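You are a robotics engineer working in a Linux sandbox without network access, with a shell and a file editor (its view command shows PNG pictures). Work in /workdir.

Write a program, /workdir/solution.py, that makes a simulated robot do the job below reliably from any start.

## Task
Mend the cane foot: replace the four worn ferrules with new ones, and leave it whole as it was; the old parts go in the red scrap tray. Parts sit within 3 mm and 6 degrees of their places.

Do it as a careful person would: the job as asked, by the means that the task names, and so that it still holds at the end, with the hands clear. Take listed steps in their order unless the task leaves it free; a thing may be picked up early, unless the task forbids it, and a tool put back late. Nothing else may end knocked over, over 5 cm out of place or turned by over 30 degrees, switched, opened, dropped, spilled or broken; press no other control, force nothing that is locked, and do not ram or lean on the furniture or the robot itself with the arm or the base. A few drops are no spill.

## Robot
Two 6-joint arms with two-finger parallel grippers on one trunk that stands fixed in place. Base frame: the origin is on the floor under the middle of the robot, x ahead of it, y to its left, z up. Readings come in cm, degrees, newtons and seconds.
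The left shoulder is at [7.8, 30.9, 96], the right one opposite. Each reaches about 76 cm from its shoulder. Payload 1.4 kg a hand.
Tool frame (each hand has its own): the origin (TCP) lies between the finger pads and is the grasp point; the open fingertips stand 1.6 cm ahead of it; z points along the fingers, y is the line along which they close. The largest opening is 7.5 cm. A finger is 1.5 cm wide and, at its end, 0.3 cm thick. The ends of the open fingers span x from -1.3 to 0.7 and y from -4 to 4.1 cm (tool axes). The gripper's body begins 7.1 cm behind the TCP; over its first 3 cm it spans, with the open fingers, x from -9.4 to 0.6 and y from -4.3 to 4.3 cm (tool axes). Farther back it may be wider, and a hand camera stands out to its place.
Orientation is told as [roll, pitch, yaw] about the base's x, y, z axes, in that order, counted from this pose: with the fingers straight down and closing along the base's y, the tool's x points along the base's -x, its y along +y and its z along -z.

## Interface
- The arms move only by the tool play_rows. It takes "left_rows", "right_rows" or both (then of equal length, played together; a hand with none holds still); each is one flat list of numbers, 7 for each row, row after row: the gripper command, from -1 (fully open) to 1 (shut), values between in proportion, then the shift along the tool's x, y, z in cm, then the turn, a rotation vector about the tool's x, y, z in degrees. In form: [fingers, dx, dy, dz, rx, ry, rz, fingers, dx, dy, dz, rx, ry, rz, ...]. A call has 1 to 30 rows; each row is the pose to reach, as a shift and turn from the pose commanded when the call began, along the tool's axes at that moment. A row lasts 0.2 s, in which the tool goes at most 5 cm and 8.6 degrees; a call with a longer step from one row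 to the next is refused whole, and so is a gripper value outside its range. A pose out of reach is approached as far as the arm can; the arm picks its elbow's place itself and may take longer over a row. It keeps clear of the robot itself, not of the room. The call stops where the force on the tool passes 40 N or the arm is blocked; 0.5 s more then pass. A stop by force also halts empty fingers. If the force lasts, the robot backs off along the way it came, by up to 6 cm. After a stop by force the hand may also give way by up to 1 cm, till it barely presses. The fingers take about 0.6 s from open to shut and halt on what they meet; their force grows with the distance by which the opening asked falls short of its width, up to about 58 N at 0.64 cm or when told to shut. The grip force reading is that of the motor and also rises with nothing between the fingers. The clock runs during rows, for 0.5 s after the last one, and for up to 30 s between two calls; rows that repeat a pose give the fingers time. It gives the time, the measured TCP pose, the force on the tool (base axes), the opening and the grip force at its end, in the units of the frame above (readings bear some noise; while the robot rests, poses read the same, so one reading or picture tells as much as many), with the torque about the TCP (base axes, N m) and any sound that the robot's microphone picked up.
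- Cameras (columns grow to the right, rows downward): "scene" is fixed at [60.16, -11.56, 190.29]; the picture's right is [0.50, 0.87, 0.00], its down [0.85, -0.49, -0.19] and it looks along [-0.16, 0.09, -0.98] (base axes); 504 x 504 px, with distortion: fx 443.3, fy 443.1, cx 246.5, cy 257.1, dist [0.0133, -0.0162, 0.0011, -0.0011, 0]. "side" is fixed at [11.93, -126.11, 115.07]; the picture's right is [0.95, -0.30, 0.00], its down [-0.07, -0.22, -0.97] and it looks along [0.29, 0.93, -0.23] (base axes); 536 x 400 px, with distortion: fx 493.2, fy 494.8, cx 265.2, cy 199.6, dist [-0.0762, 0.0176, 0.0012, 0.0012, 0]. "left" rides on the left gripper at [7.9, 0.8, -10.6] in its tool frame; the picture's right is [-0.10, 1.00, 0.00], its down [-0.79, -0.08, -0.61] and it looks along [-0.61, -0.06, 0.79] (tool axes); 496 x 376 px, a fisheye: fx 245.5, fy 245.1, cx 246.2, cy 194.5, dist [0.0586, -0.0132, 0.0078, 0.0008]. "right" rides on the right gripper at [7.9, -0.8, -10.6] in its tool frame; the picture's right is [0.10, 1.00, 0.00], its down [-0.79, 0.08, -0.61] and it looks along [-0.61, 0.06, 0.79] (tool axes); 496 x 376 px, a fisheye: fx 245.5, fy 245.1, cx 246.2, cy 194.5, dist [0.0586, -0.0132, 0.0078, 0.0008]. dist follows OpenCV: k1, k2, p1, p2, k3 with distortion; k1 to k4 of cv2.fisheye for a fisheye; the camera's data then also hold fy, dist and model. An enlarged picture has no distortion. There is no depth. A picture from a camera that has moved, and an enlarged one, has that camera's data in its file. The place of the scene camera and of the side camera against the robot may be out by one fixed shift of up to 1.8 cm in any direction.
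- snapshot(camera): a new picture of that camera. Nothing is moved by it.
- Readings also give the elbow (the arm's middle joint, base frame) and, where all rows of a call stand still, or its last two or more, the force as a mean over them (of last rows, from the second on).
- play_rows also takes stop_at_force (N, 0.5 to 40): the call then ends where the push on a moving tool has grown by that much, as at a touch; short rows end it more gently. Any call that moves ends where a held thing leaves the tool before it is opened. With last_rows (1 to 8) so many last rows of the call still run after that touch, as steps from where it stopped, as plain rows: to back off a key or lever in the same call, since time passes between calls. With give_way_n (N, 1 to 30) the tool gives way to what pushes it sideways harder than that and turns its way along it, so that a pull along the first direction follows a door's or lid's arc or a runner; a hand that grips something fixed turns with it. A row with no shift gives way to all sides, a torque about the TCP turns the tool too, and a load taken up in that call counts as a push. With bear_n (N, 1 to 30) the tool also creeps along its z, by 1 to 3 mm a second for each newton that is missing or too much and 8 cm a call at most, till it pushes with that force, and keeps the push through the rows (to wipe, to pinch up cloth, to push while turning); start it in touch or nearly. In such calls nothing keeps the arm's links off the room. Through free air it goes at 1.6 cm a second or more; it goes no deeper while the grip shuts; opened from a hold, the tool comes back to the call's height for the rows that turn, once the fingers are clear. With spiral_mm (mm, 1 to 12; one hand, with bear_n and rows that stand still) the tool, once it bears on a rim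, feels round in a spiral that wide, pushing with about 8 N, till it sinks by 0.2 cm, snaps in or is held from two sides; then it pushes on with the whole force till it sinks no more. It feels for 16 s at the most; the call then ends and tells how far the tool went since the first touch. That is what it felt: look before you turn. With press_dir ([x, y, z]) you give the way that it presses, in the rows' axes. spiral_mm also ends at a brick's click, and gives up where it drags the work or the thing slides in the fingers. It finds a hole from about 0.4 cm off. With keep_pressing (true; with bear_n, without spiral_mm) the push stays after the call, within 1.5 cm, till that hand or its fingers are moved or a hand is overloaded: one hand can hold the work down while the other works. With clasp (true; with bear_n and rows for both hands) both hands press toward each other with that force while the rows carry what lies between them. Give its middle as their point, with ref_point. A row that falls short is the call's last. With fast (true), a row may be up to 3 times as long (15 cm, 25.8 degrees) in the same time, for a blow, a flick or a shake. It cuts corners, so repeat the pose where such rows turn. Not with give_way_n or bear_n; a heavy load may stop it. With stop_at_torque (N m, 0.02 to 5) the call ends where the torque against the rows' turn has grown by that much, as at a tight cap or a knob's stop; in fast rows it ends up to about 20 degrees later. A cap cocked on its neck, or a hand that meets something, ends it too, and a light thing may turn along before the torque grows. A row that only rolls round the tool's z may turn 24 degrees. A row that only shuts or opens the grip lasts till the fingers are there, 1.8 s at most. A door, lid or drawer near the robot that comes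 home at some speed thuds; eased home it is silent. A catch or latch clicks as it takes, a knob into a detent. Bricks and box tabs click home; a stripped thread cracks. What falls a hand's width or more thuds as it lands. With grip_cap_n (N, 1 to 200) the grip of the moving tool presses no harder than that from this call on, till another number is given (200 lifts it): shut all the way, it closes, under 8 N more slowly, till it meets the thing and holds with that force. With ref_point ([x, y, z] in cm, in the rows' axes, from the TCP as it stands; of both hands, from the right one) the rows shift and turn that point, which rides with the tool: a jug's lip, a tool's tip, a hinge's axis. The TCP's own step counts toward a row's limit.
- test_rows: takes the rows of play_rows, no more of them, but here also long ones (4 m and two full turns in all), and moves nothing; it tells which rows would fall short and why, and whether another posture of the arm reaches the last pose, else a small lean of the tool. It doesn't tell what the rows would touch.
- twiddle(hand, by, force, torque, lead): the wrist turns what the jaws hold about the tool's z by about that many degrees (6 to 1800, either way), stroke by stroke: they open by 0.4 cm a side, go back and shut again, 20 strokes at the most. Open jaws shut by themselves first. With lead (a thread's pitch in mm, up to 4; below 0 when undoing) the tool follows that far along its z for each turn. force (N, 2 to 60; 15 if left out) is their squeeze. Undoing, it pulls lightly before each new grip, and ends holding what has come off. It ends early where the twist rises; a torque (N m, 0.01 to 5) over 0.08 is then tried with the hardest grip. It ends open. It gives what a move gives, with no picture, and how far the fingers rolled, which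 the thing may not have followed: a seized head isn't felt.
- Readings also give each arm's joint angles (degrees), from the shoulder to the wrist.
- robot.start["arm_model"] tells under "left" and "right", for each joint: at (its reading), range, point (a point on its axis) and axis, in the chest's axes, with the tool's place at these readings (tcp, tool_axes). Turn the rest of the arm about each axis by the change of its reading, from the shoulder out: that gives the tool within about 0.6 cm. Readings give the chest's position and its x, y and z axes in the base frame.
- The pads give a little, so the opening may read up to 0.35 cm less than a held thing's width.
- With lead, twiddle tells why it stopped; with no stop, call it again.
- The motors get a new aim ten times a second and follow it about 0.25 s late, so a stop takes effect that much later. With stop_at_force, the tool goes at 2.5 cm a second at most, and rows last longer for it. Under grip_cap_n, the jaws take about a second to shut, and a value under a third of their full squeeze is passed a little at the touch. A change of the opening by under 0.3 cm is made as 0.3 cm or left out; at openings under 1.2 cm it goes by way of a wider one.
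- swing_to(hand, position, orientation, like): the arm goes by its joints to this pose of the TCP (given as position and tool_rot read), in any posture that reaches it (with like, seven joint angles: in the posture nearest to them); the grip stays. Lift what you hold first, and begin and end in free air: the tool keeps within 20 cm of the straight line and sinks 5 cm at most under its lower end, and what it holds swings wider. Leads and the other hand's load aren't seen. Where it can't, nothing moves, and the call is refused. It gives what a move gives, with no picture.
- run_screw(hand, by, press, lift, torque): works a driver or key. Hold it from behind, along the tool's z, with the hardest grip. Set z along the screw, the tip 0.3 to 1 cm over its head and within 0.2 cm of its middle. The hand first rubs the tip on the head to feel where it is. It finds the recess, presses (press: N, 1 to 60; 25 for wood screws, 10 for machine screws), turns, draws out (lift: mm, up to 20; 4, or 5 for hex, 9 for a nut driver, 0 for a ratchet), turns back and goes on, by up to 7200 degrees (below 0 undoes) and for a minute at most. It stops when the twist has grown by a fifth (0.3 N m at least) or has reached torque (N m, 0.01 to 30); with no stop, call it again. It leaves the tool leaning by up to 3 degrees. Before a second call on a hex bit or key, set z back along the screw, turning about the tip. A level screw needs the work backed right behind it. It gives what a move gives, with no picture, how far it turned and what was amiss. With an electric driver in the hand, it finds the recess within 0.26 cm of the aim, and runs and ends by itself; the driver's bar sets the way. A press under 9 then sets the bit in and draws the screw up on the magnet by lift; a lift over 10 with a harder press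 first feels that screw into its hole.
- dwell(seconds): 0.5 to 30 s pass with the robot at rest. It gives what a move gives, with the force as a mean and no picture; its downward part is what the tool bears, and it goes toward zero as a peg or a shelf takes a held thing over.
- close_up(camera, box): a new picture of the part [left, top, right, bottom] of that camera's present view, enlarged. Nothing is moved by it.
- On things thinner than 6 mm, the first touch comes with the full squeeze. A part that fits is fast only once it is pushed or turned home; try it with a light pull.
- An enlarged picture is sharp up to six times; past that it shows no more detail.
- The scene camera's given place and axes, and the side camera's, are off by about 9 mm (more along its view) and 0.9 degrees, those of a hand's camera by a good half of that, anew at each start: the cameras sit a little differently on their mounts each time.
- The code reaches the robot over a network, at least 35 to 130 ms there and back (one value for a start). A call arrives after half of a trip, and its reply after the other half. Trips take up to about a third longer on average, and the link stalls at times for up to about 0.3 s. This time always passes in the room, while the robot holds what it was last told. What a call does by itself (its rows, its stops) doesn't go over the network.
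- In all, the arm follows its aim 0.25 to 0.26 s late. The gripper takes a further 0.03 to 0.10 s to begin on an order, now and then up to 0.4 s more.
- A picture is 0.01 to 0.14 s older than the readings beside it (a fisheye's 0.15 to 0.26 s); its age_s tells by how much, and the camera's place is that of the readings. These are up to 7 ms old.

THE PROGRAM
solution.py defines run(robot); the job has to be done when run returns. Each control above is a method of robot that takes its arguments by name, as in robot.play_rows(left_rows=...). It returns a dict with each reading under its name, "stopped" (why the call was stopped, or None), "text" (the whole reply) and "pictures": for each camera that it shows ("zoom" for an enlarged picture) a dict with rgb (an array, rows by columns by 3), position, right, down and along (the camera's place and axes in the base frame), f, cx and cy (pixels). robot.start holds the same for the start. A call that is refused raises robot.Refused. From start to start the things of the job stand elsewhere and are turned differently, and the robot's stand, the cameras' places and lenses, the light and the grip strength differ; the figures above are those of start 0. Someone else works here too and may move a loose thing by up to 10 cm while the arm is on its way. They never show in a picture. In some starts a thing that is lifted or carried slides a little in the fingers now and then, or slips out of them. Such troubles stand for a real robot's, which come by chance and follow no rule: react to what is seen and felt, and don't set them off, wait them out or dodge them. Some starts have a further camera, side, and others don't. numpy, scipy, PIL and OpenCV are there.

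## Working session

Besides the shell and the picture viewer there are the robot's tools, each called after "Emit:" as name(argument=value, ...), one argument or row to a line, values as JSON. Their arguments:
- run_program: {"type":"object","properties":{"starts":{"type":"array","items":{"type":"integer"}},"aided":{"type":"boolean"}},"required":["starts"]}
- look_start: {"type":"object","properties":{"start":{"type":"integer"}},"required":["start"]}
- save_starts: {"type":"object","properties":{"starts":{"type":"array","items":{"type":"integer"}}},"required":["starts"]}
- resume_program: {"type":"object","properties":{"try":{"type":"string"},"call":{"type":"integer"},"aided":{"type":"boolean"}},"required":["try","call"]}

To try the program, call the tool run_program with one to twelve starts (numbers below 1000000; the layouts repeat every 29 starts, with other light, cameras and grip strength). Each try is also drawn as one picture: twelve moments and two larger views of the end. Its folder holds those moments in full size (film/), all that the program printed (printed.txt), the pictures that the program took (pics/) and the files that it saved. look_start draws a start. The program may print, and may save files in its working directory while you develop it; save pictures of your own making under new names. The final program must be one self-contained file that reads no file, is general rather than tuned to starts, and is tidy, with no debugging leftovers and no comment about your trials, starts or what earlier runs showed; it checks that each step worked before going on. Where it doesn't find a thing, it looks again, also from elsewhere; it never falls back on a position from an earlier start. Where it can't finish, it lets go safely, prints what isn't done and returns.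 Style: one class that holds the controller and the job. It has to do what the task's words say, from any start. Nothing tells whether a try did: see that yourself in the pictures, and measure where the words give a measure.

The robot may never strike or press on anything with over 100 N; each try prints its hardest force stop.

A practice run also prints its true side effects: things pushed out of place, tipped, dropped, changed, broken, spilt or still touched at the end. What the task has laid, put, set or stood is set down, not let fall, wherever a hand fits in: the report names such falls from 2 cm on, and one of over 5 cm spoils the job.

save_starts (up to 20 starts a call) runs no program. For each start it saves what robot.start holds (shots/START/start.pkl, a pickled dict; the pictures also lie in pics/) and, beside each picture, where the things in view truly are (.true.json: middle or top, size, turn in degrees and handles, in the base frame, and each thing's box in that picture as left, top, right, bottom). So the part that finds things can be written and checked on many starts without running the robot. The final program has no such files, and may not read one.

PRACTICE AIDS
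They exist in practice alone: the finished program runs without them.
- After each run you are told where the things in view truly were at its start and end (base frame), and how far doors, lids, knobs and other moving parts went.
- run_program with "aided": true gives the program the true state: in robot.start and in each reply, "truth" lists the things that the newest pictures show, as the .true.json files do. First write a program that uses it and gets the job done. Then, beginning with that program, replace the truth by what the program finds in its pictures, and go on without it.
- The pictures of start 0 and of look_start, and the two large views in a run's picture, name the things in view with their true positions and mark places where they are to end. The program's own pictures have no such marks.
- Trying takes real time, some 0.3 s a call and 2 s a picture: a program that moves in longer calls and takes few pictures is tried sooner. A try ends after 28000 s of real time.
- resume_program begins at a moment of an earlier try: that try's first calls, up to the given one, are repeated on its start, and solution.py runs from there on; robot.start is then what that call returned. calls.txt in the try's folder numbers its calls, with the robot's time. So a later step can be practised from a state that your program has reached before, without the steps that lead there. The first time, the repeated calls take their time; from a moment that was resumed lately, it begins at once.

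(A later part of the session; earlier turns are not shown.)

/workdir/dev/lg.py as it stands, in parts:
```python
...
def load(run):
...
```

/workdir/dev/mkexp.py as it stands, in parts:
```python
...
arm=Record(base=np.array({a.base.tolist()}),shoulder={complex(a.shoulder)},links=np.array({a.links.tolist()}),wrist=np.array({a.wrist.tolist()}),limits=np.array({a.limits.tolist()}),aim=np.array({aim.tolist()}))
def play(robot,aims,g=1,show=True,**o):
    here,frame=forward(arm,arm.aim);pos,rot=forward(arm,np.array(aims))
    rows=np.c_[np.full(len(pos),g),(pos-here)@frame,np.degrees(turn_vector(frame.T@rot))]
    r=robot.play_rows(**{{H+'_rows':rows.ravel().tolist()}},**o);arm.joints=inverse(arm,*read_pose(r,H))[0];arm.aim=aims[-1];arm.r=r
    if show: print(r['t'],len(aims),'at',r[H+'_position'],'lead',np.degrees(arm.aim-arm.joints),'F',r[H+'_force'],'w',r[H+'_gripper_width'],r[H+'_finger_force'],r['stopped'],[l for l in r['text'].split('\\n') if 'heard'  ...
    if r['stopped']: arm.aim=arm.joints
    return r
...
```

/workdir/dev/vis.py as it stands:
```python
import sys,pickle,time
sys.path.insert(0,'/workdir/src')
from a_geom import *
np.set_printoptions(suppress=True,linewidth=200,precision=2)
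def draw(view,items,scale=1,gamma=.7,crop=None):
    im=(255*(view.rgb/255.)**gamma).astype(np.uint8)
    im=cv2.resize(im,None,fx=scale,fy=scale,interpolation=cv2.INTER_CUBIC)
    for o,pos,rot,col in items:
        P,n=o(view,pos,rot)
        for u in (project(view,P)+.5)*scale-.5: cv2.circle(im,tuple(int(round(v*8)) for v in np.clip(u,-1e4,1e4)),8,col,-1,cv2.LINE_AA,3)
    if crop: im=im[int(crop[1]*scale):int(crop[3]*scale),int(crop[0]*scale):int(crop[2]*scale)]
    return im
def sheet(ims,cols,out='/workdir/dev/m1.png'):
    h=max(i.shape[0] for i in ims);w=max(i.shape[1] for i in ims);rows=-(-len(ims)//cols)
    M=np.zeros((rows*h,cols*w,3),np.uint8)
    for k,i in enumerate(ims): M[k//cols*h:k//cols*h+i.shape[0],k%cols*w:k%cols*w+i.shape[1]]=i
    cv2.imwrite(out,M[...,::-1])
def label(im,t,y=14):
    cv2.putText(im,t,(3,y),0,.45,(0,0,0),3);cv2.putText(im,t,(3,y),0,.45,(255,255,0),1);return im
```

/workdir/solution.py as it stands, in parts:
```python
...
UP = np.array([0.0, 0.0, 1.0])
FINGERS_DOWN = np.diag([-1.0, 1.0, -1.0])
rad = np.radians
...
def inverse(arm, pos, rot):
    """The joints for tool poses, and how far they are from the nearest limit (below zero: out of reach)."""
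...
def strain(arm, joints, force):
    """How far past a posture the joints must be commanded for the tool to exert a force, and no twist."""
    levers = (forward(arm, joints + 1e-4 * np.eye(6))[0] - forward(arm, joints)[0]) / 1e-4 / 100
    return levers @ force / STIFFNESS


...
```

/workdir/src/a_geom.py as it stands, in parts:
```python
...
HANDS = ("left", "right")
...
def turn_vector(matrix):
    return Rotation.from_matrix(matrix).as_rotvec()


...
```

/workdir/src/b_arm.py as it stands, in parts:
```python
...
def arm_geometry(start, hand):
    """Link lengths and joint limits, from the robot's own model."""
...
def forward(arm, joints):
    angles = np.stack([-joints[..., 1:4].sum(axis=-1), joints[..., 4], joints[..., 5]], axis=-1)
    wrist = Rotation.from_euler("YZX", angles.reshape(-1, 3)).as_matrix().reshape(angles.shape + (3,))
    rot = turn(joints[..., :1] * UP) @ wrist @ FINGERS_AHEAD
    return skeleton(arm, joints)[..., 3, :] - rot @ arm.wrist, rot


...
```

```bash
cd /workdir && cat > dev/bl.py <<'EOF'
from lg import *
np.set_printoptions(suppress=True,linewidth=200,precision=1)
for run in sys.argv[1:]:
    n=int(run.split('start')[1]);d=pickle.load(open(f'/workdir/shots/{n}/start.pkl','rb'));A={h:arm_geometry(d,h) for h in HANDS}
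    V,F,P=load(run);prev={}
    for p in P:
        _,c,h,aims,j,r=p[:6];a=A[h]
        j0=prev.get(h,j);prev[h]=j
        aim=aims[-1]
        if r['stopped']:
            k=int(r['stopped'].split('row ')[1].split()[0]);aim=aims[min(k,len(aims))-1];j=j0
        pa,Ra=forward(a,aim);pj,Rj=forward(a,j)
        e=np.linalg.norm(pa-pj)
        if e>7 or r['stopped']: print(run,c,h,'rows',len(aims),'err %.1f cm %.1f deg'%(e,np.degrees(np.linalg.norm(turn_vector(Ra@Rj.T)))),'lead',np.degrees(aim-j),'F',r[h+'_force'],(r['stopped'] or '')[:60])
EOF
cd dev && python bl.py 010_start0 010_start1 010_start4 010_start9 010_start12 010_start16 008_start4 2>&1 | cut -c1-220 | head -70; tail -n +60 ../runs/011_start4/printed.txt | cut -c1-200 | head -50
```

```text
010_start0 36 right rows 12 err 11.8 cm 18.0 deg lead [-0.4  8.5  5.5  4.   0.9  0.3] F [2.6, 1.4, -24.2] 
010_start4 35 left rows 16 err 14.8 cm 23.0 deg lead [-0.5  9.5  5.6  7.9  1.5  0.7] F [-0.5, 1.8, -26.6] 
010_start4 47 left rows 20 err 20.2 cm 30.6 deg lead [-0.3 10.9  6.4 13.3  1.2  0.8] F [3.2, -0.5, -1.8] stopped in row 20 (left hand): the arm was blocked; the comm
010_start4 48 left rows 24 err 22.5 cm 34.2 deg lead [ 0.1 12.   7.1 15.1  1.1  0.8] F [1.3, -0.1, -2.9] stopped in row 19 (left hand): the arm was blocked; the comm
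010_start4 49 left rows 29 err 22.9 cm 34.7 deg lead [-0.1 11.9  7.7 15.1  1.1  0.6] F [4.1, -1.0, -3.3] stopped in row 19 (left hand): the arm was blocked; the comm
010_start4 79 left rows 20 err 20.1 cm 30.7 deg lead [-0.4 10.2  6.9 13.6  1.7  0.9] F [3.6, -0.6, -2.7] stopped in row 20 (left hand): the arm was blocked; the comm
010_start4 80 left rows 24 err 22.5 cm 34.3 deg lead [-0.2 11.3  7.7 15.3  1.8  0.8] F [2.9, -0.1, -2.9] stopped in row 19 (left hand): the arm was blocked; the comm
010_start4 81 left rows 29 err 22.9 cm 34.9 deg lead [-0.2 11.4  8.  15.5  1.7  0.8] F [2.1, -0.4, -3.0] stopped in row 19 (left hand): the arm was blocked; the comm
010_start4 111 left rows 19 err 18.6 cm 28.7 deg lead [-0.5  9.5  6.4 12.7  1.7  0.6] F [2.8, -0.5, -1.5] stopped in row 19 (left hand): the arm was blocked; the comm
010_start4 112 left rows 23 err 21.9 cm 33.7 deg lead [-0.4 11.1  7.6 14.9  1.8  0.6] F [-8.3, 2.5, 4.4] stopped in row 19 (left hand): the arm was blocked; the comm
010_start4 119 left rows 18 err 9.0 cm 13.1 deg lead [-12.8  29.  -32.9  17.1   5.3 -10.1] F [3.2, -0.8, 3.7] 
010_start4 132 left rows 16 err 31.7 cm 85.1 deg lead [ 72.1  30.  -33.6  18.1   6.2 -10.7] F [0.9, 0.6, 0.5] 
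010_start4 141 left rows 24 err 32.6 cm 88.5 deg lead [ 74.2  30.9 -34.5  19.2   7.2 -11.6] F [-1.4, 2.2, -2.8] 
010_start4 150 left rows 17 err 11.0 cm 7.9 deg lead [-10.  -14.4   6.2  11.3   8.6 -12.7] F [-1.7, 2.2, -1.8] 
010_start4 155 left rows 11 err 22.1 cm 47.0 deg lead [ 30.4 -15.4   7.1  12.1   9.8 -14.4] F [0.4, -2.7, 1.3] 
010_start4 160 left rows 18 err 42.7 cm 89.5 deg lead [ 71.3 -17.    8.6  13.1  11.3 -16.1] F [6.0, -1.7, 4.0] 
010_start4 164 left rows 29 err 56.4 cm 55.4 deg lead [ 77.9 -22.2 -54.8  84.2  45.9  98.4] F [2.6, -2.2, 4.8] 
010_start9 25 right rows 11 err 7.6 cm 14.6 deg lead [ 0.3  4.8  3.6  6.2 -0.4  0.5] F [-4.9, -3.7, -8.2] 
010_start9 37 right rows 12 err 13.2 cm 21.1 deg lead [-0.2  9.   5.2  6.9 -0.2 -0.3] F [4.8, 0.4, -20.5] 
010_start16 36 right rows 13 err 13.2 cm 20.9 deg lead [-0.3  9.1  5.4  6.3  0.8  0.2] F [3.6, 0.0, -25.2] 
010_start16 123 left rows 6 err 6.2 cm 26.7 deg lead [ -6.7   7.  -14.7  11.8  -5.7  19.1] F [-0.7, 0.5, -1.0] stopped in row 6 (left hand): the held thing left the tool; 
010_start16 161 right rows 6 err 7.3 cm 13.3 deg lead [-0.6 -6.9 -3.  -3.2 -1.   0.1] F [0.7, 2.0, 22.3] 
010_start16 198 right rows 4 err 2.5 cm 2.0 deg lead [-0.5 -2.7 -1.8  3.2 -1.1 -0. ] F [-1.7, 0.4, 1.5] stopped in row 4 (right hand): the held thing left the tool;
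010_start16 279 right rows 7 err 9.0 cm 15.3 deg lead [-0.4 -7.4 -3.7 -4.2  0.1  0.3] F [-3.7, 1.0, 22.5] 
010_start16 280 right rows 4 err 10.7 cm 18.5 deg lead [-0.4 -8.9 -4.3 -5.3  0.7  0.4] F [0.7, 0.4, 27.5] 
Traceback (most recent call last):
  File "/workdir/dev/bl.py", line 5, in <module>
    V,F,P=load(run);prev={}
          ~~~~^^^^^
  File "/workdir/dev/lg.py", line 7, in load
    L=pickle.load(open(f'/workdir/runs/{run}/log.pkl','rb'))
                  ~~~~^^^^^^^^^^^^^^^^^^^^^^^^^^^^^^^^^^^^^
FileNotFoundError: [Errno 2] No such file or directory: '/workdir/runs/008_start4/log.pkl'
left_wrist_torque: [-0.04, 0.14, -0.04]
left_gripper_width: 3.08
left_finger_force: 51.2
left_joint angles: [14.7, 50.3, 0.0, 63.7, 33.6, 91.4, -1.3]
left_elbow: [27.61, 24.3, 112.88]
right_position: [24.4, -40.77, 102.3]
right_tool_rot: [0.6, -17.3, -31.3]
right_force: [0.1, 0.6, 0.2]
right_wrist_torque: [0.02, -0.01, -0.01]
right_gripper_width: 7.5
right_finger_force: 0.0
right_joint angles: [-30.8, -18.2, 0.0, 109.5, 71.4, 89.6, 0.5]
right_elbow: [0.6, -26.79, 121.1]
left joints allow a turn about the tool's z of: [120.0, -120.0]
chest position: [0.01, 0.02, 95.99]
chest axes: [[1.0, 0.0, -0.0002], [0.0, 1.0, 0.0], [0.0002, 0.0, 1.0]]
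stops so far: 2
stopped in row 4 (left hand): the arm was blocked; the commanded pose is now the measured one
89.7 3 at [60.53, 16.22, 85.66] lead [ 0.   0.1 -0.1  0.1 -0.   0. ] F [0.9, -0.3, -1.0] w 3.08 51.0 None []
t: 90.5
left_position: [60.53, 16.22, 85.65]
left_tool_rot: [2.2, -32.2, -16.2]
left_force: [0.7, 0.2, -1.0]
left_wrist_torque: [-0.05, 0.09, -0.03]
left_gripper_width: 3.08
left_finger_force: 50.8
left_joint angles: [14.7, 50.4, 0.0, 63.7, 33.6, 91.4, -1.3]
left_elbow: [27.61, 24.32, 112.79]
right_position: [24.4, -40.77, 102.3]
right_tool_rot: [0.6, -17.3, -31.3]
right_force: [0.9, 0.3, -0.4]
right_wrist_torque: [0.02, 0.0, -0.03]
right_gripper_width: 7.5
right_finger_force: 0.1
right_joint angles: [-30.8, -18.2, 0.0, 109.5, 71.4, 89.6, 0.5]
right_elbow: [0.6, -26.79, 121.1]
chest position: [-0.0, 0.02, 95.99]
chest axes: [[1.0, 0.0, 0.0], [0.0, 1.0, 0.0], [0.0, 0.0, 1.0]]
stops so far: 2
```

```bash
cd /workdir && cat > /tmp/x2.py <<'EOF'
def run(robot):
    r=play(robot,[arm.aim])
    q=arm.joints;q0=arm.aim
    def sync():
        p,R=forward(arm,q0)
        e=Rotation.from_matrix(R@FINGERS_DOWN.T).as_euler('xyz',degrees=True)
        r=robot.swing_to(hand=H,position=p.tolist(),orientation=e.tolist());arm.aim=q0
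        print('sync',r['t'],r[H+'_position'],r[H+'_tool_rot'],r[H+'_force'],r['stopped'],r[H+'_gripper_width'])
    def ramp(F,n,hold=1,**o):
        goal=q0+strain(arm,q,F*UP);return play(robot,list(np.linspace(arm.aim,goal,n+1)[1:])+[goal]*hold,**o)
    def tail(r): print('   >>',[l for l in r['text'].split('\n') if not l.startswith(('left','right','chest','t:'))], r.get(H+'_mean force'))
    print('A: bear_n on top of lead')
    ramp(-17,4)
    d=(-UP@forward(arm,arm.aim)[1]).tolist()
    for k in range(2):
        r=play(robot,[arm.aim]*12,bear_n=30,press_dir=d,keep_pressing=True);tail(r)
        if r['stopped']: break
    r=robot.dwell(seconds=0.5);print(r['t'],r[H+'_force'])
    sync()
    print('B: short calls without hold rows')
    ramp(-17,4)
    for F in(-24,-30,-34):
        r=ramp(F,1,0)
        if r['stopped']: break
    tail(r)
    if not r['stopped']: ramp(0,8)
    sync()
    print('C: translation lead')
    ramp(-14,4)
    p,R=forward(arm,arm.aim)
    for dz in(3,6,8,10):
        goal=inverse(arm,p-dz*UP,R)[0];print('err',np.linalg.norm(forward(arm,goal)[0]-forward(arm,q)[0]))
        r=play(robot,[goal]*6)
        if r['stopped']: break
    if not r['stopped']: ramp(0,8)
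    sync()
    print('D: quick pull')
    ramp(16,4)
    r=ramp(34,4,0);tail(r)
    r=robot.dwell(seconds=0.5);print(r['t'],r[H+'_position'],r[H+'_force'])
    r=robot.dwell(seconds=0.5);print(r['t'],r[H+'_position'],r[H+'_force'])
EOF
python dev/mkexp.py 010_start4 46 left /tmp/x2.py && python -c "import ast;ast.parse(open('solution.py').read())"
```

```text
(no output)
```

Emit:
resume_program(
  try="010_start4",
  call=46,
  aided=true,
)

```text
start 4: the program ran to its end; ended at 97 s after 16 calls; force stops 0; side effects: quad worn is still touched; picture: runs/012_start4/film.png
truly, at the start (base frame, cm): new ferrule middle [8.9, 57.0, 76.0], turned 89.0 degrees; new ferrule middle [23.6, 62.5, 75.4], turned -174.0 degrees; new ferrule middle [22.0, 45.8, 75.4], turned -53.0 degrees; new ferrule middle [28.9, 29.8, 75.4], turned -102.0 degrees; worn ferrule middle [40.3, 19.8, 84.4], turned -45.0 degrees; worn ferrule middle [48.8, 28.3, 84.4], turned -45.0 degrees; worn ferrule middle [52.3, 7.8, 84.4], turned -45.0 degrees; worn ferrule middle [60.8, 16.3, 84.4], turned -45.0 degrees; red scrap tray top [56.1, 31.7, 74.4], turned -115.0 degrees; peg board middle [15.0, 52.3, 75.3], turned -41.0 degrees; scrap tray middle [56.1, 31.7, 75.7], turned -115.0 degrees; cane leaflet middle [66.1, 53.9, 87.3], turned -46.0 degrees
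truly, at the end (base frame, cm): new ferrule middle [8.9, 57.0, 76.0], turned 89.0 degrees; new ferrule middle [23.6, 62.5, 75.4], turned -174.0 degrees; new ferrule middle [22.0, 45.8, 75.4], turned -53.0 degrees; new ferrule middle [28.9, 29.8, 75.4], turned -102.0 degrees; worn ferrule middle [57.7, 33.4, 76.4], turned -45.0 degrees; worn ferrule middle [52.3, 35.5, 76.4], turned -30.0 degrees; worn ferrule middle [62.0, 29.3, 76.4], turned -52.0 degrees; worn ferrule middle [60.8, 16.3, 84.4], turned -45.0 degrees; red scrap tray top [56.1, 31.7, 74.4], turned -115.0 degrees; scrap tray middle [56.1, 31.7, 75.7], turned -115.0 degrees; cane leaflet middle [66.1, 53.9, 87.3], turned -46.0 degrees
76.1 1 at [60.53, 16.21, 85.58] lead [-0.1 -1.5 -0.1  0.4  0.9  0.7] F [-0.1, -0.8, 3.5] w 3.08 50.8 None []
A: bear_n on top of lead
77.8 5 at [60.19, 16.32, 85.17] lead [-0.1 -7.8 -4.1 -7.9  0.6  0.5] F [-3.1, 1.1, 19.5] w 3.08 51.1 None []
80.7 12 at [60.5, 16.22, 85.53] lead [-0.1 -8.1 -4.  -8.7  0.6  0.5] F [-3.1, 0.6, 4.3] w 3.08 51.3 stopped in row 12 (left hand): the arm was blocked; the commanded pose is now the measured one []
   >> ['stops so far: 1', 'stopped in row 12 (left hand): the arm was blocked; the commanded pose is now the measured one'] [-5.89, 1.55, 24.1]
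81.8 [-2.2, 0.2, 3.2]
sync 82.6 [60.53, 16.23, 85.55] [2.4, -32.3, -16.4] [-8.9, 3.2, 2.6] None 3.08
B: short calls without hold rows
84.2 5 at [60.21, 16.36, 85.16] lead [-0.2 -7.8 -4.1 -7.9  0.6  0.4] F [-3.3, 0.7, 18.7] w 3.08 51.3 None []
85.5 1 at [60.47, 16.22, 85.51] lead [ -0.1 -10.6  -6.2 -11.8   0.4   0.5] F [0.0, 0.3, 2.7] w 3.08 51.2 stopped in row 1 (left hand): the arm was blocked; the commanded pose is now the measured one []
   >> ['stops so far: 2', 'stopped in row 1 (left hand): the arm was blocked; the commanded pose is now the measured one'] None
sync 86.4 [60.53, 16.2, 85.57] [2.3, -32.2, -16.4] [-1.7, 0.7, 4.0] None 3.08
C: translation lead
88.0 5 at [60.29, 16.14, 85.24] lead [ 0.1 -6.7 -3.3 -6.7  0.6  0.5] F [1.1, -0.7, 18.3] w 3.08 51.0 None []
err 13.36228772373832
89.8 6 at [60.29, 16.14, 84.8] lead [ 0.1 -9.5 -4.1 -3.   0.6  0.5] F [-9.1, 3.2, 25.4] w 3.08 50.6 None []
err 16.045855666660476
91.0 6 at [60.52, 16.17, 85.49] lead [ -0.  -13.5  -5.1   1.3   0.6   0.5] F [-2.0, 1.3, 3.8] w 3.08 51.2 stopped in row 3 (left hand): the arm was blocked; the commanded pose is now the measured one []
sync 91.8 [60.54, 16.26, 85.55] [2.4, -32.3, -16.4] [-8.6, 1.7, 2.9] None 3.08
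D: quick pull
93.4 5 at [60.77, 16.21, 85.93] lead [-0.1  4.5  3.7  8.4  1.2  0.7] F [-0.9, 0.4, -11.5] w 3.08 51.1 None []
95.2 4 at [60.61, 16.25, 85.8] lead [-0.1 11.3  8.6 17.7  1.7  1. ] F [2.5, -0.3, -3.2] w 3.08 51.2 stopped in row 4 (left hand): the arm was blocked; the commanded pose is now the measured one []
   >> ['stops so far: 4', 'stopped in row 4 (left hand): the arm was blocked; the commanded pose is now the measured one'] None
96.3 [60.56, 16.25, 85.65] [-0.7, 0.3, -2.1]
97.4 [60.57, 16.25, 85.65] [-0.8, 0.5, -1.6]
```

```bash
cd /workdir && cat > /tmp/x3.py <<'EOF'
def run(robot):
    r=play(robot,[arm.aim])
    q=arm.joints;q0=q
    def sync():
        p,R=forward(arm,q0)
        e=Rotation.from_matrix(R@FINGERS_DOWN.T).as_euler('xyz',degrees=True)
        r=robot.swing_to(hand=H,position=p.tolist(),orientation=e.tolist());arm.aim=q0
        print('sync',r['t'],r[H+'_position'],r[H+'_tool_rot'],r[H+'_force'],r['stopped'],r[H+'_gripper_width'])
    def ramp(F,n,hold=1,**o):
        goal=q0+strain(arm,q,F*UP);return play(robot,list(np.linspace(arm.aim,goal,n+1)[1:])+[goal]*hold,**o)
    def lead(l,n,hold=4):
        goal=q0+rad(l);print('err',np.linalg.norm(forward(arm,goal)[0]-forward(arm,q)[0]));return play(robot,list(np.linspace(arm.aim,goal,n+1)[1:])+[goal]*hold)
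    def tail(r): print('   >>',[l for l in r['text'].split('\n') if not l.startswith(('left','right','chest','t:'))], r.get(H+'_mean force'))
    print('A: joint leads small, error large')
    r=lead([0,-9.3,-9.3,-9.3,0,0],5)
    if not r['stopped']: ramp(0,8)
    sync()
    print('B: wrist lead only')
    r=lead([0,-4,-4,-15,0,0],5)
    if not r['stopped']: ramp(0,8)
    sync()
    print('C: shoulder lead 12, error 14')
    r=lead([0,-12,-4,0,0,0],5)
    if not r['stopped']: ramp(0,8)
    sync()
    print('D: quick push 48')
    ramp(-16,4)
    r=ramp(-48,5,2);tail(r)
    sync()
    print('E: quick pull 42')
    ramp(16,4)
    r=ramp(42,4,1);tail(r)
    r=robot.dwell(seconds=0.5);print(r['t'],r[H+'_position'],r[H+'_force'])
    r=robot.dwell(seconds=0.5);print(r['t'],r[H+'_position'],r[H+'_force'])
EOF
sed -i 's/ramp(-48,5,2)/ramp(-48,7,2)/; s/ramp(42,4,1)/ramp(42,6,1)/' /tmp/x3.py
python dev/mkexp.py 010_start4 46 left /tmp/x3.py && python -c "import ast;ast.parse(open('solution.py').read())"; grep -n -B3 -A8 "^    11[12] " runs/010_start4/printed.txt | cut -c1-200 | head -40
```

```text
138-    108 t165 l at [60.96 16.37 86.18] t 33 az -15 miss [ 0.27 -0.06  0.8 ] F [-2.4, 1.6, 2.4] w 4.79
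139-    109 t166 l at [60.6  16.49 85.32] t 31 az -15 miss [-0.09  0.06 -0.06] F [-9.4, 3.9, -0.6] w 4.79 touch
140-      STOP 111 stopped in row 19 (left hand): the arm was blocked; the commanded pose is now the measured one []
141:    111 t173 l at [60.53 16.18 85.44] t 31 az -15 miss [ -6.53   1.54 -16.05] F [2.8, -0.5, -1.5] w 3.06 touch
142-      STOP 112 stopped in row 19 (left hand): the arm was blocked; the commanded pose is now the measured one ['heard: pop']
143:    112 t177 l at [63.15 15.57 92.19] t 42 az -15 miss [ -4.85   1.11 -15.47] F [-8.3, 2.5, 4.4] w 3.06 touch
144-    113 t179 l at [60.8  16.04 87.72] t 29 az -15 miss [ 0.32 -0.13 -4.47] F [-8.8, 2.4, -1.4] w 3.06 touch
145-scrap #113 t179
146-    114 t185 l at [54.01 29.65 79.  ] t 10 az -30 miss [-3.52  0.79 -4.83] F [0.0, -0.9, 2.1] w 3.08
147-      tray moved False
148-    116 t187 l at [53.29 29.75 77.54] t 11 az -29 miss [-4.24  0.89 -0.09] F [2.2, 0.5, 17.3] w 3.08 touch
149-    118 t191 l at [52.2  29.79 78.94] t 7 az -28 miss [-1.08  0.13 -4.78] F [5.5, -1.2, -6.1] w 4.16
150-survey #118 t191
151-    119 t194 l at [ 31.74  15.81 106.02] t 9 az -38 miss [ 9.14 -0.29  3.46] F [3.2, -0.8, 3.7] w 4.16
```

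Emit:
resume_program(
  try="010_start4",
  call=46,
  aided=true,
)

```text
start 4: the program ran to its end; ended at 97 s after 14 calls; force stops 0; side effects: quad worn is still touched; picture: runs/013_start4/film.png
truly, at the start (base frame, cm): new ferrule middle [8.9, 57.0, 76.0], turned 89.0 degrees; new ferrule middle [23.6, 62.5, 75.4], turned -174.0 degrees; new ferrule middle [22.0, 45.8, 75.4], turned -53.0 degrees; new ferrule middle [28.9, 29.8, 75.4], turned -102.0 degrees; worn ferrule middle [40.3, 19.8, 84.4], turned -45.0 degrees; worn ferrule middle [48.8, 28.3, 84.4], turned -45.0 degrees; worn ferrule middle [52.3, 7.8, 84.4], turned -45.0 degrees; worn ferrule middle [60.8, 16.3, 84.4], turned -45.0 degrees; red scrap tray top [56.1, 31.7, 74.4], turned -115.0 degrees; peg board middle [15.0, 52.3, 75.3], turned -41.0 degrees; scrap tray middle [56.1, 31.7, 75.7], turned -115.0 degrees; cane leaflet middle [66.1, 53.9, 87.3], turned -46.0 degrees
truly, at the end (base frame, cm): new ferrule middle [8.9, 57.0, 76.0], turned 89.0 degrees; new ferrule middle [23.6, 62.5, 75.4], turned -174.0 degrees; new ferrule middle [22.0, 45.8, 75.4], turned -53.0 degrees; new ferrule middle [28.9, 29.8, 75.4], turned -102.0 degrees; worn ferrule middle [57.7, 33.4, 76.4], turned -45.0 degrees; worn ferrule middle [52.3, 35.5, 76.4], turned -30.0 degrees; worn ferrule middle [62.0, 29.3, 76.4], turned -52.0 degrees; worn ferrule middle [68.5, 14.5, 117.7], turned -51.0 degrees; red scrap tray top [56.1, 31.7, 74.4], turned -115.0 degrees
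76.1 1 at [60.53, 16.21, 85.58] lead [-0.1 -1.5 -0.1  0.4  0.9  0.7] F [-0.1, -0.8, 3.5] w 3.08 50.8 None []
A: joint leads small, error large
err 17.53715721963511
79.0 9 at [60.47, 16.23, 85.49] lead [ -0.  -10.8  -5.9 -12.6   0.    0. ] F [-2.2, 0.9, 2.8] w 3.08 51.4 stopped in row 9 (left hand): the arm was blocked; the commanded pose is now the measured one []
sync 79.9 [60.54, 16.22, 85.62] [2.3, -33.0, -16.3] [-11.9, 2.8, -3.3] None 3.08
B: wrist lead only
err 11.451157626413414
82.8 9 at [60.48, 16.22, 85.56] lead [ -0.   -4.3  -3.3 -15.6   0.1   0.1] F [-1.0, 0.0, 0.6] w 3.08 51.0 stopped in row 9 (left hand): the arm was blocked; the commanded pose is now the measured one []
sync 83.7 [60.55, 16.24, 85.61] [2.2, -32.6, -16.2] [-7.2, 2.5, -1.7] None 3.08
C: shoulder lead 12, error 14
err 14.121028980500249
85.8 9 at [60.5, 16.16, 85.54] lead [  0.  -11.7  -4.5   0.6   0.1   0. ] F [-3.2, 0.9, 2.1] w 3.08 51.1 stopped in row 8 (left hand): the arm was blocked; the commanded pose is now the measured one []
sync 86.6 [60.53, 16.19, 85.62] [2.2, -32.1, -16.3] [-0.9, 0.5, 0.4] None 3.08
D: quick push 48
88.2 5 at [60.18, 16.17, 85.22] lead [ 0.1 -6.2 -3.3 -8.2 -0.3 -0.1] F [3.2, -0.4, 16.2] w 3.08 51.3 None []
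89.9 9 at [60.45, 16.18, 85.48] lead [  0.  -18.9 -11.  -25.7  -1.1  -0.4] F [-4.4, 0.8, 0.2] w 3.08 51.5 stopped in row 6 (left hand): the arm was blocked; the commanded pose is now the measured one []
   >> ['stops so far: 4', 'stopped in row 6 (left hand): the arm was blocked; the commanded pose is now the measured one'] None
sync 90.7 [60.54, 16.23, 85.62] [2.2, -32.7, -16.2] [-9.2, 1.3, -0.8] None 3.08
E: quick pull 42
92.3 5 at [60.73, 16.19, 85.96] lead [-0.   5.6  4.6  7.3  0.3  0.1] F [-9.8, 2.6, -17.0] w 3.08 50.8 None []
94.4 7 at [67.72, 14.55, 117.78] lead [ 0.1 -0.9 -0.3  0.3  0.1  0.4] F [0.8, 0.4, 3.3] w 3.08 51.1 None ['heard: pop']
   >> ['heard: pop', 'stops so far: 4'] None
95.5 [67.72, 14.54, 117.76] [0.9, 0.1, 3.0]
96.6 [67.72, 14.53, 117.74] [1.4, -0.2, 2.9]
```

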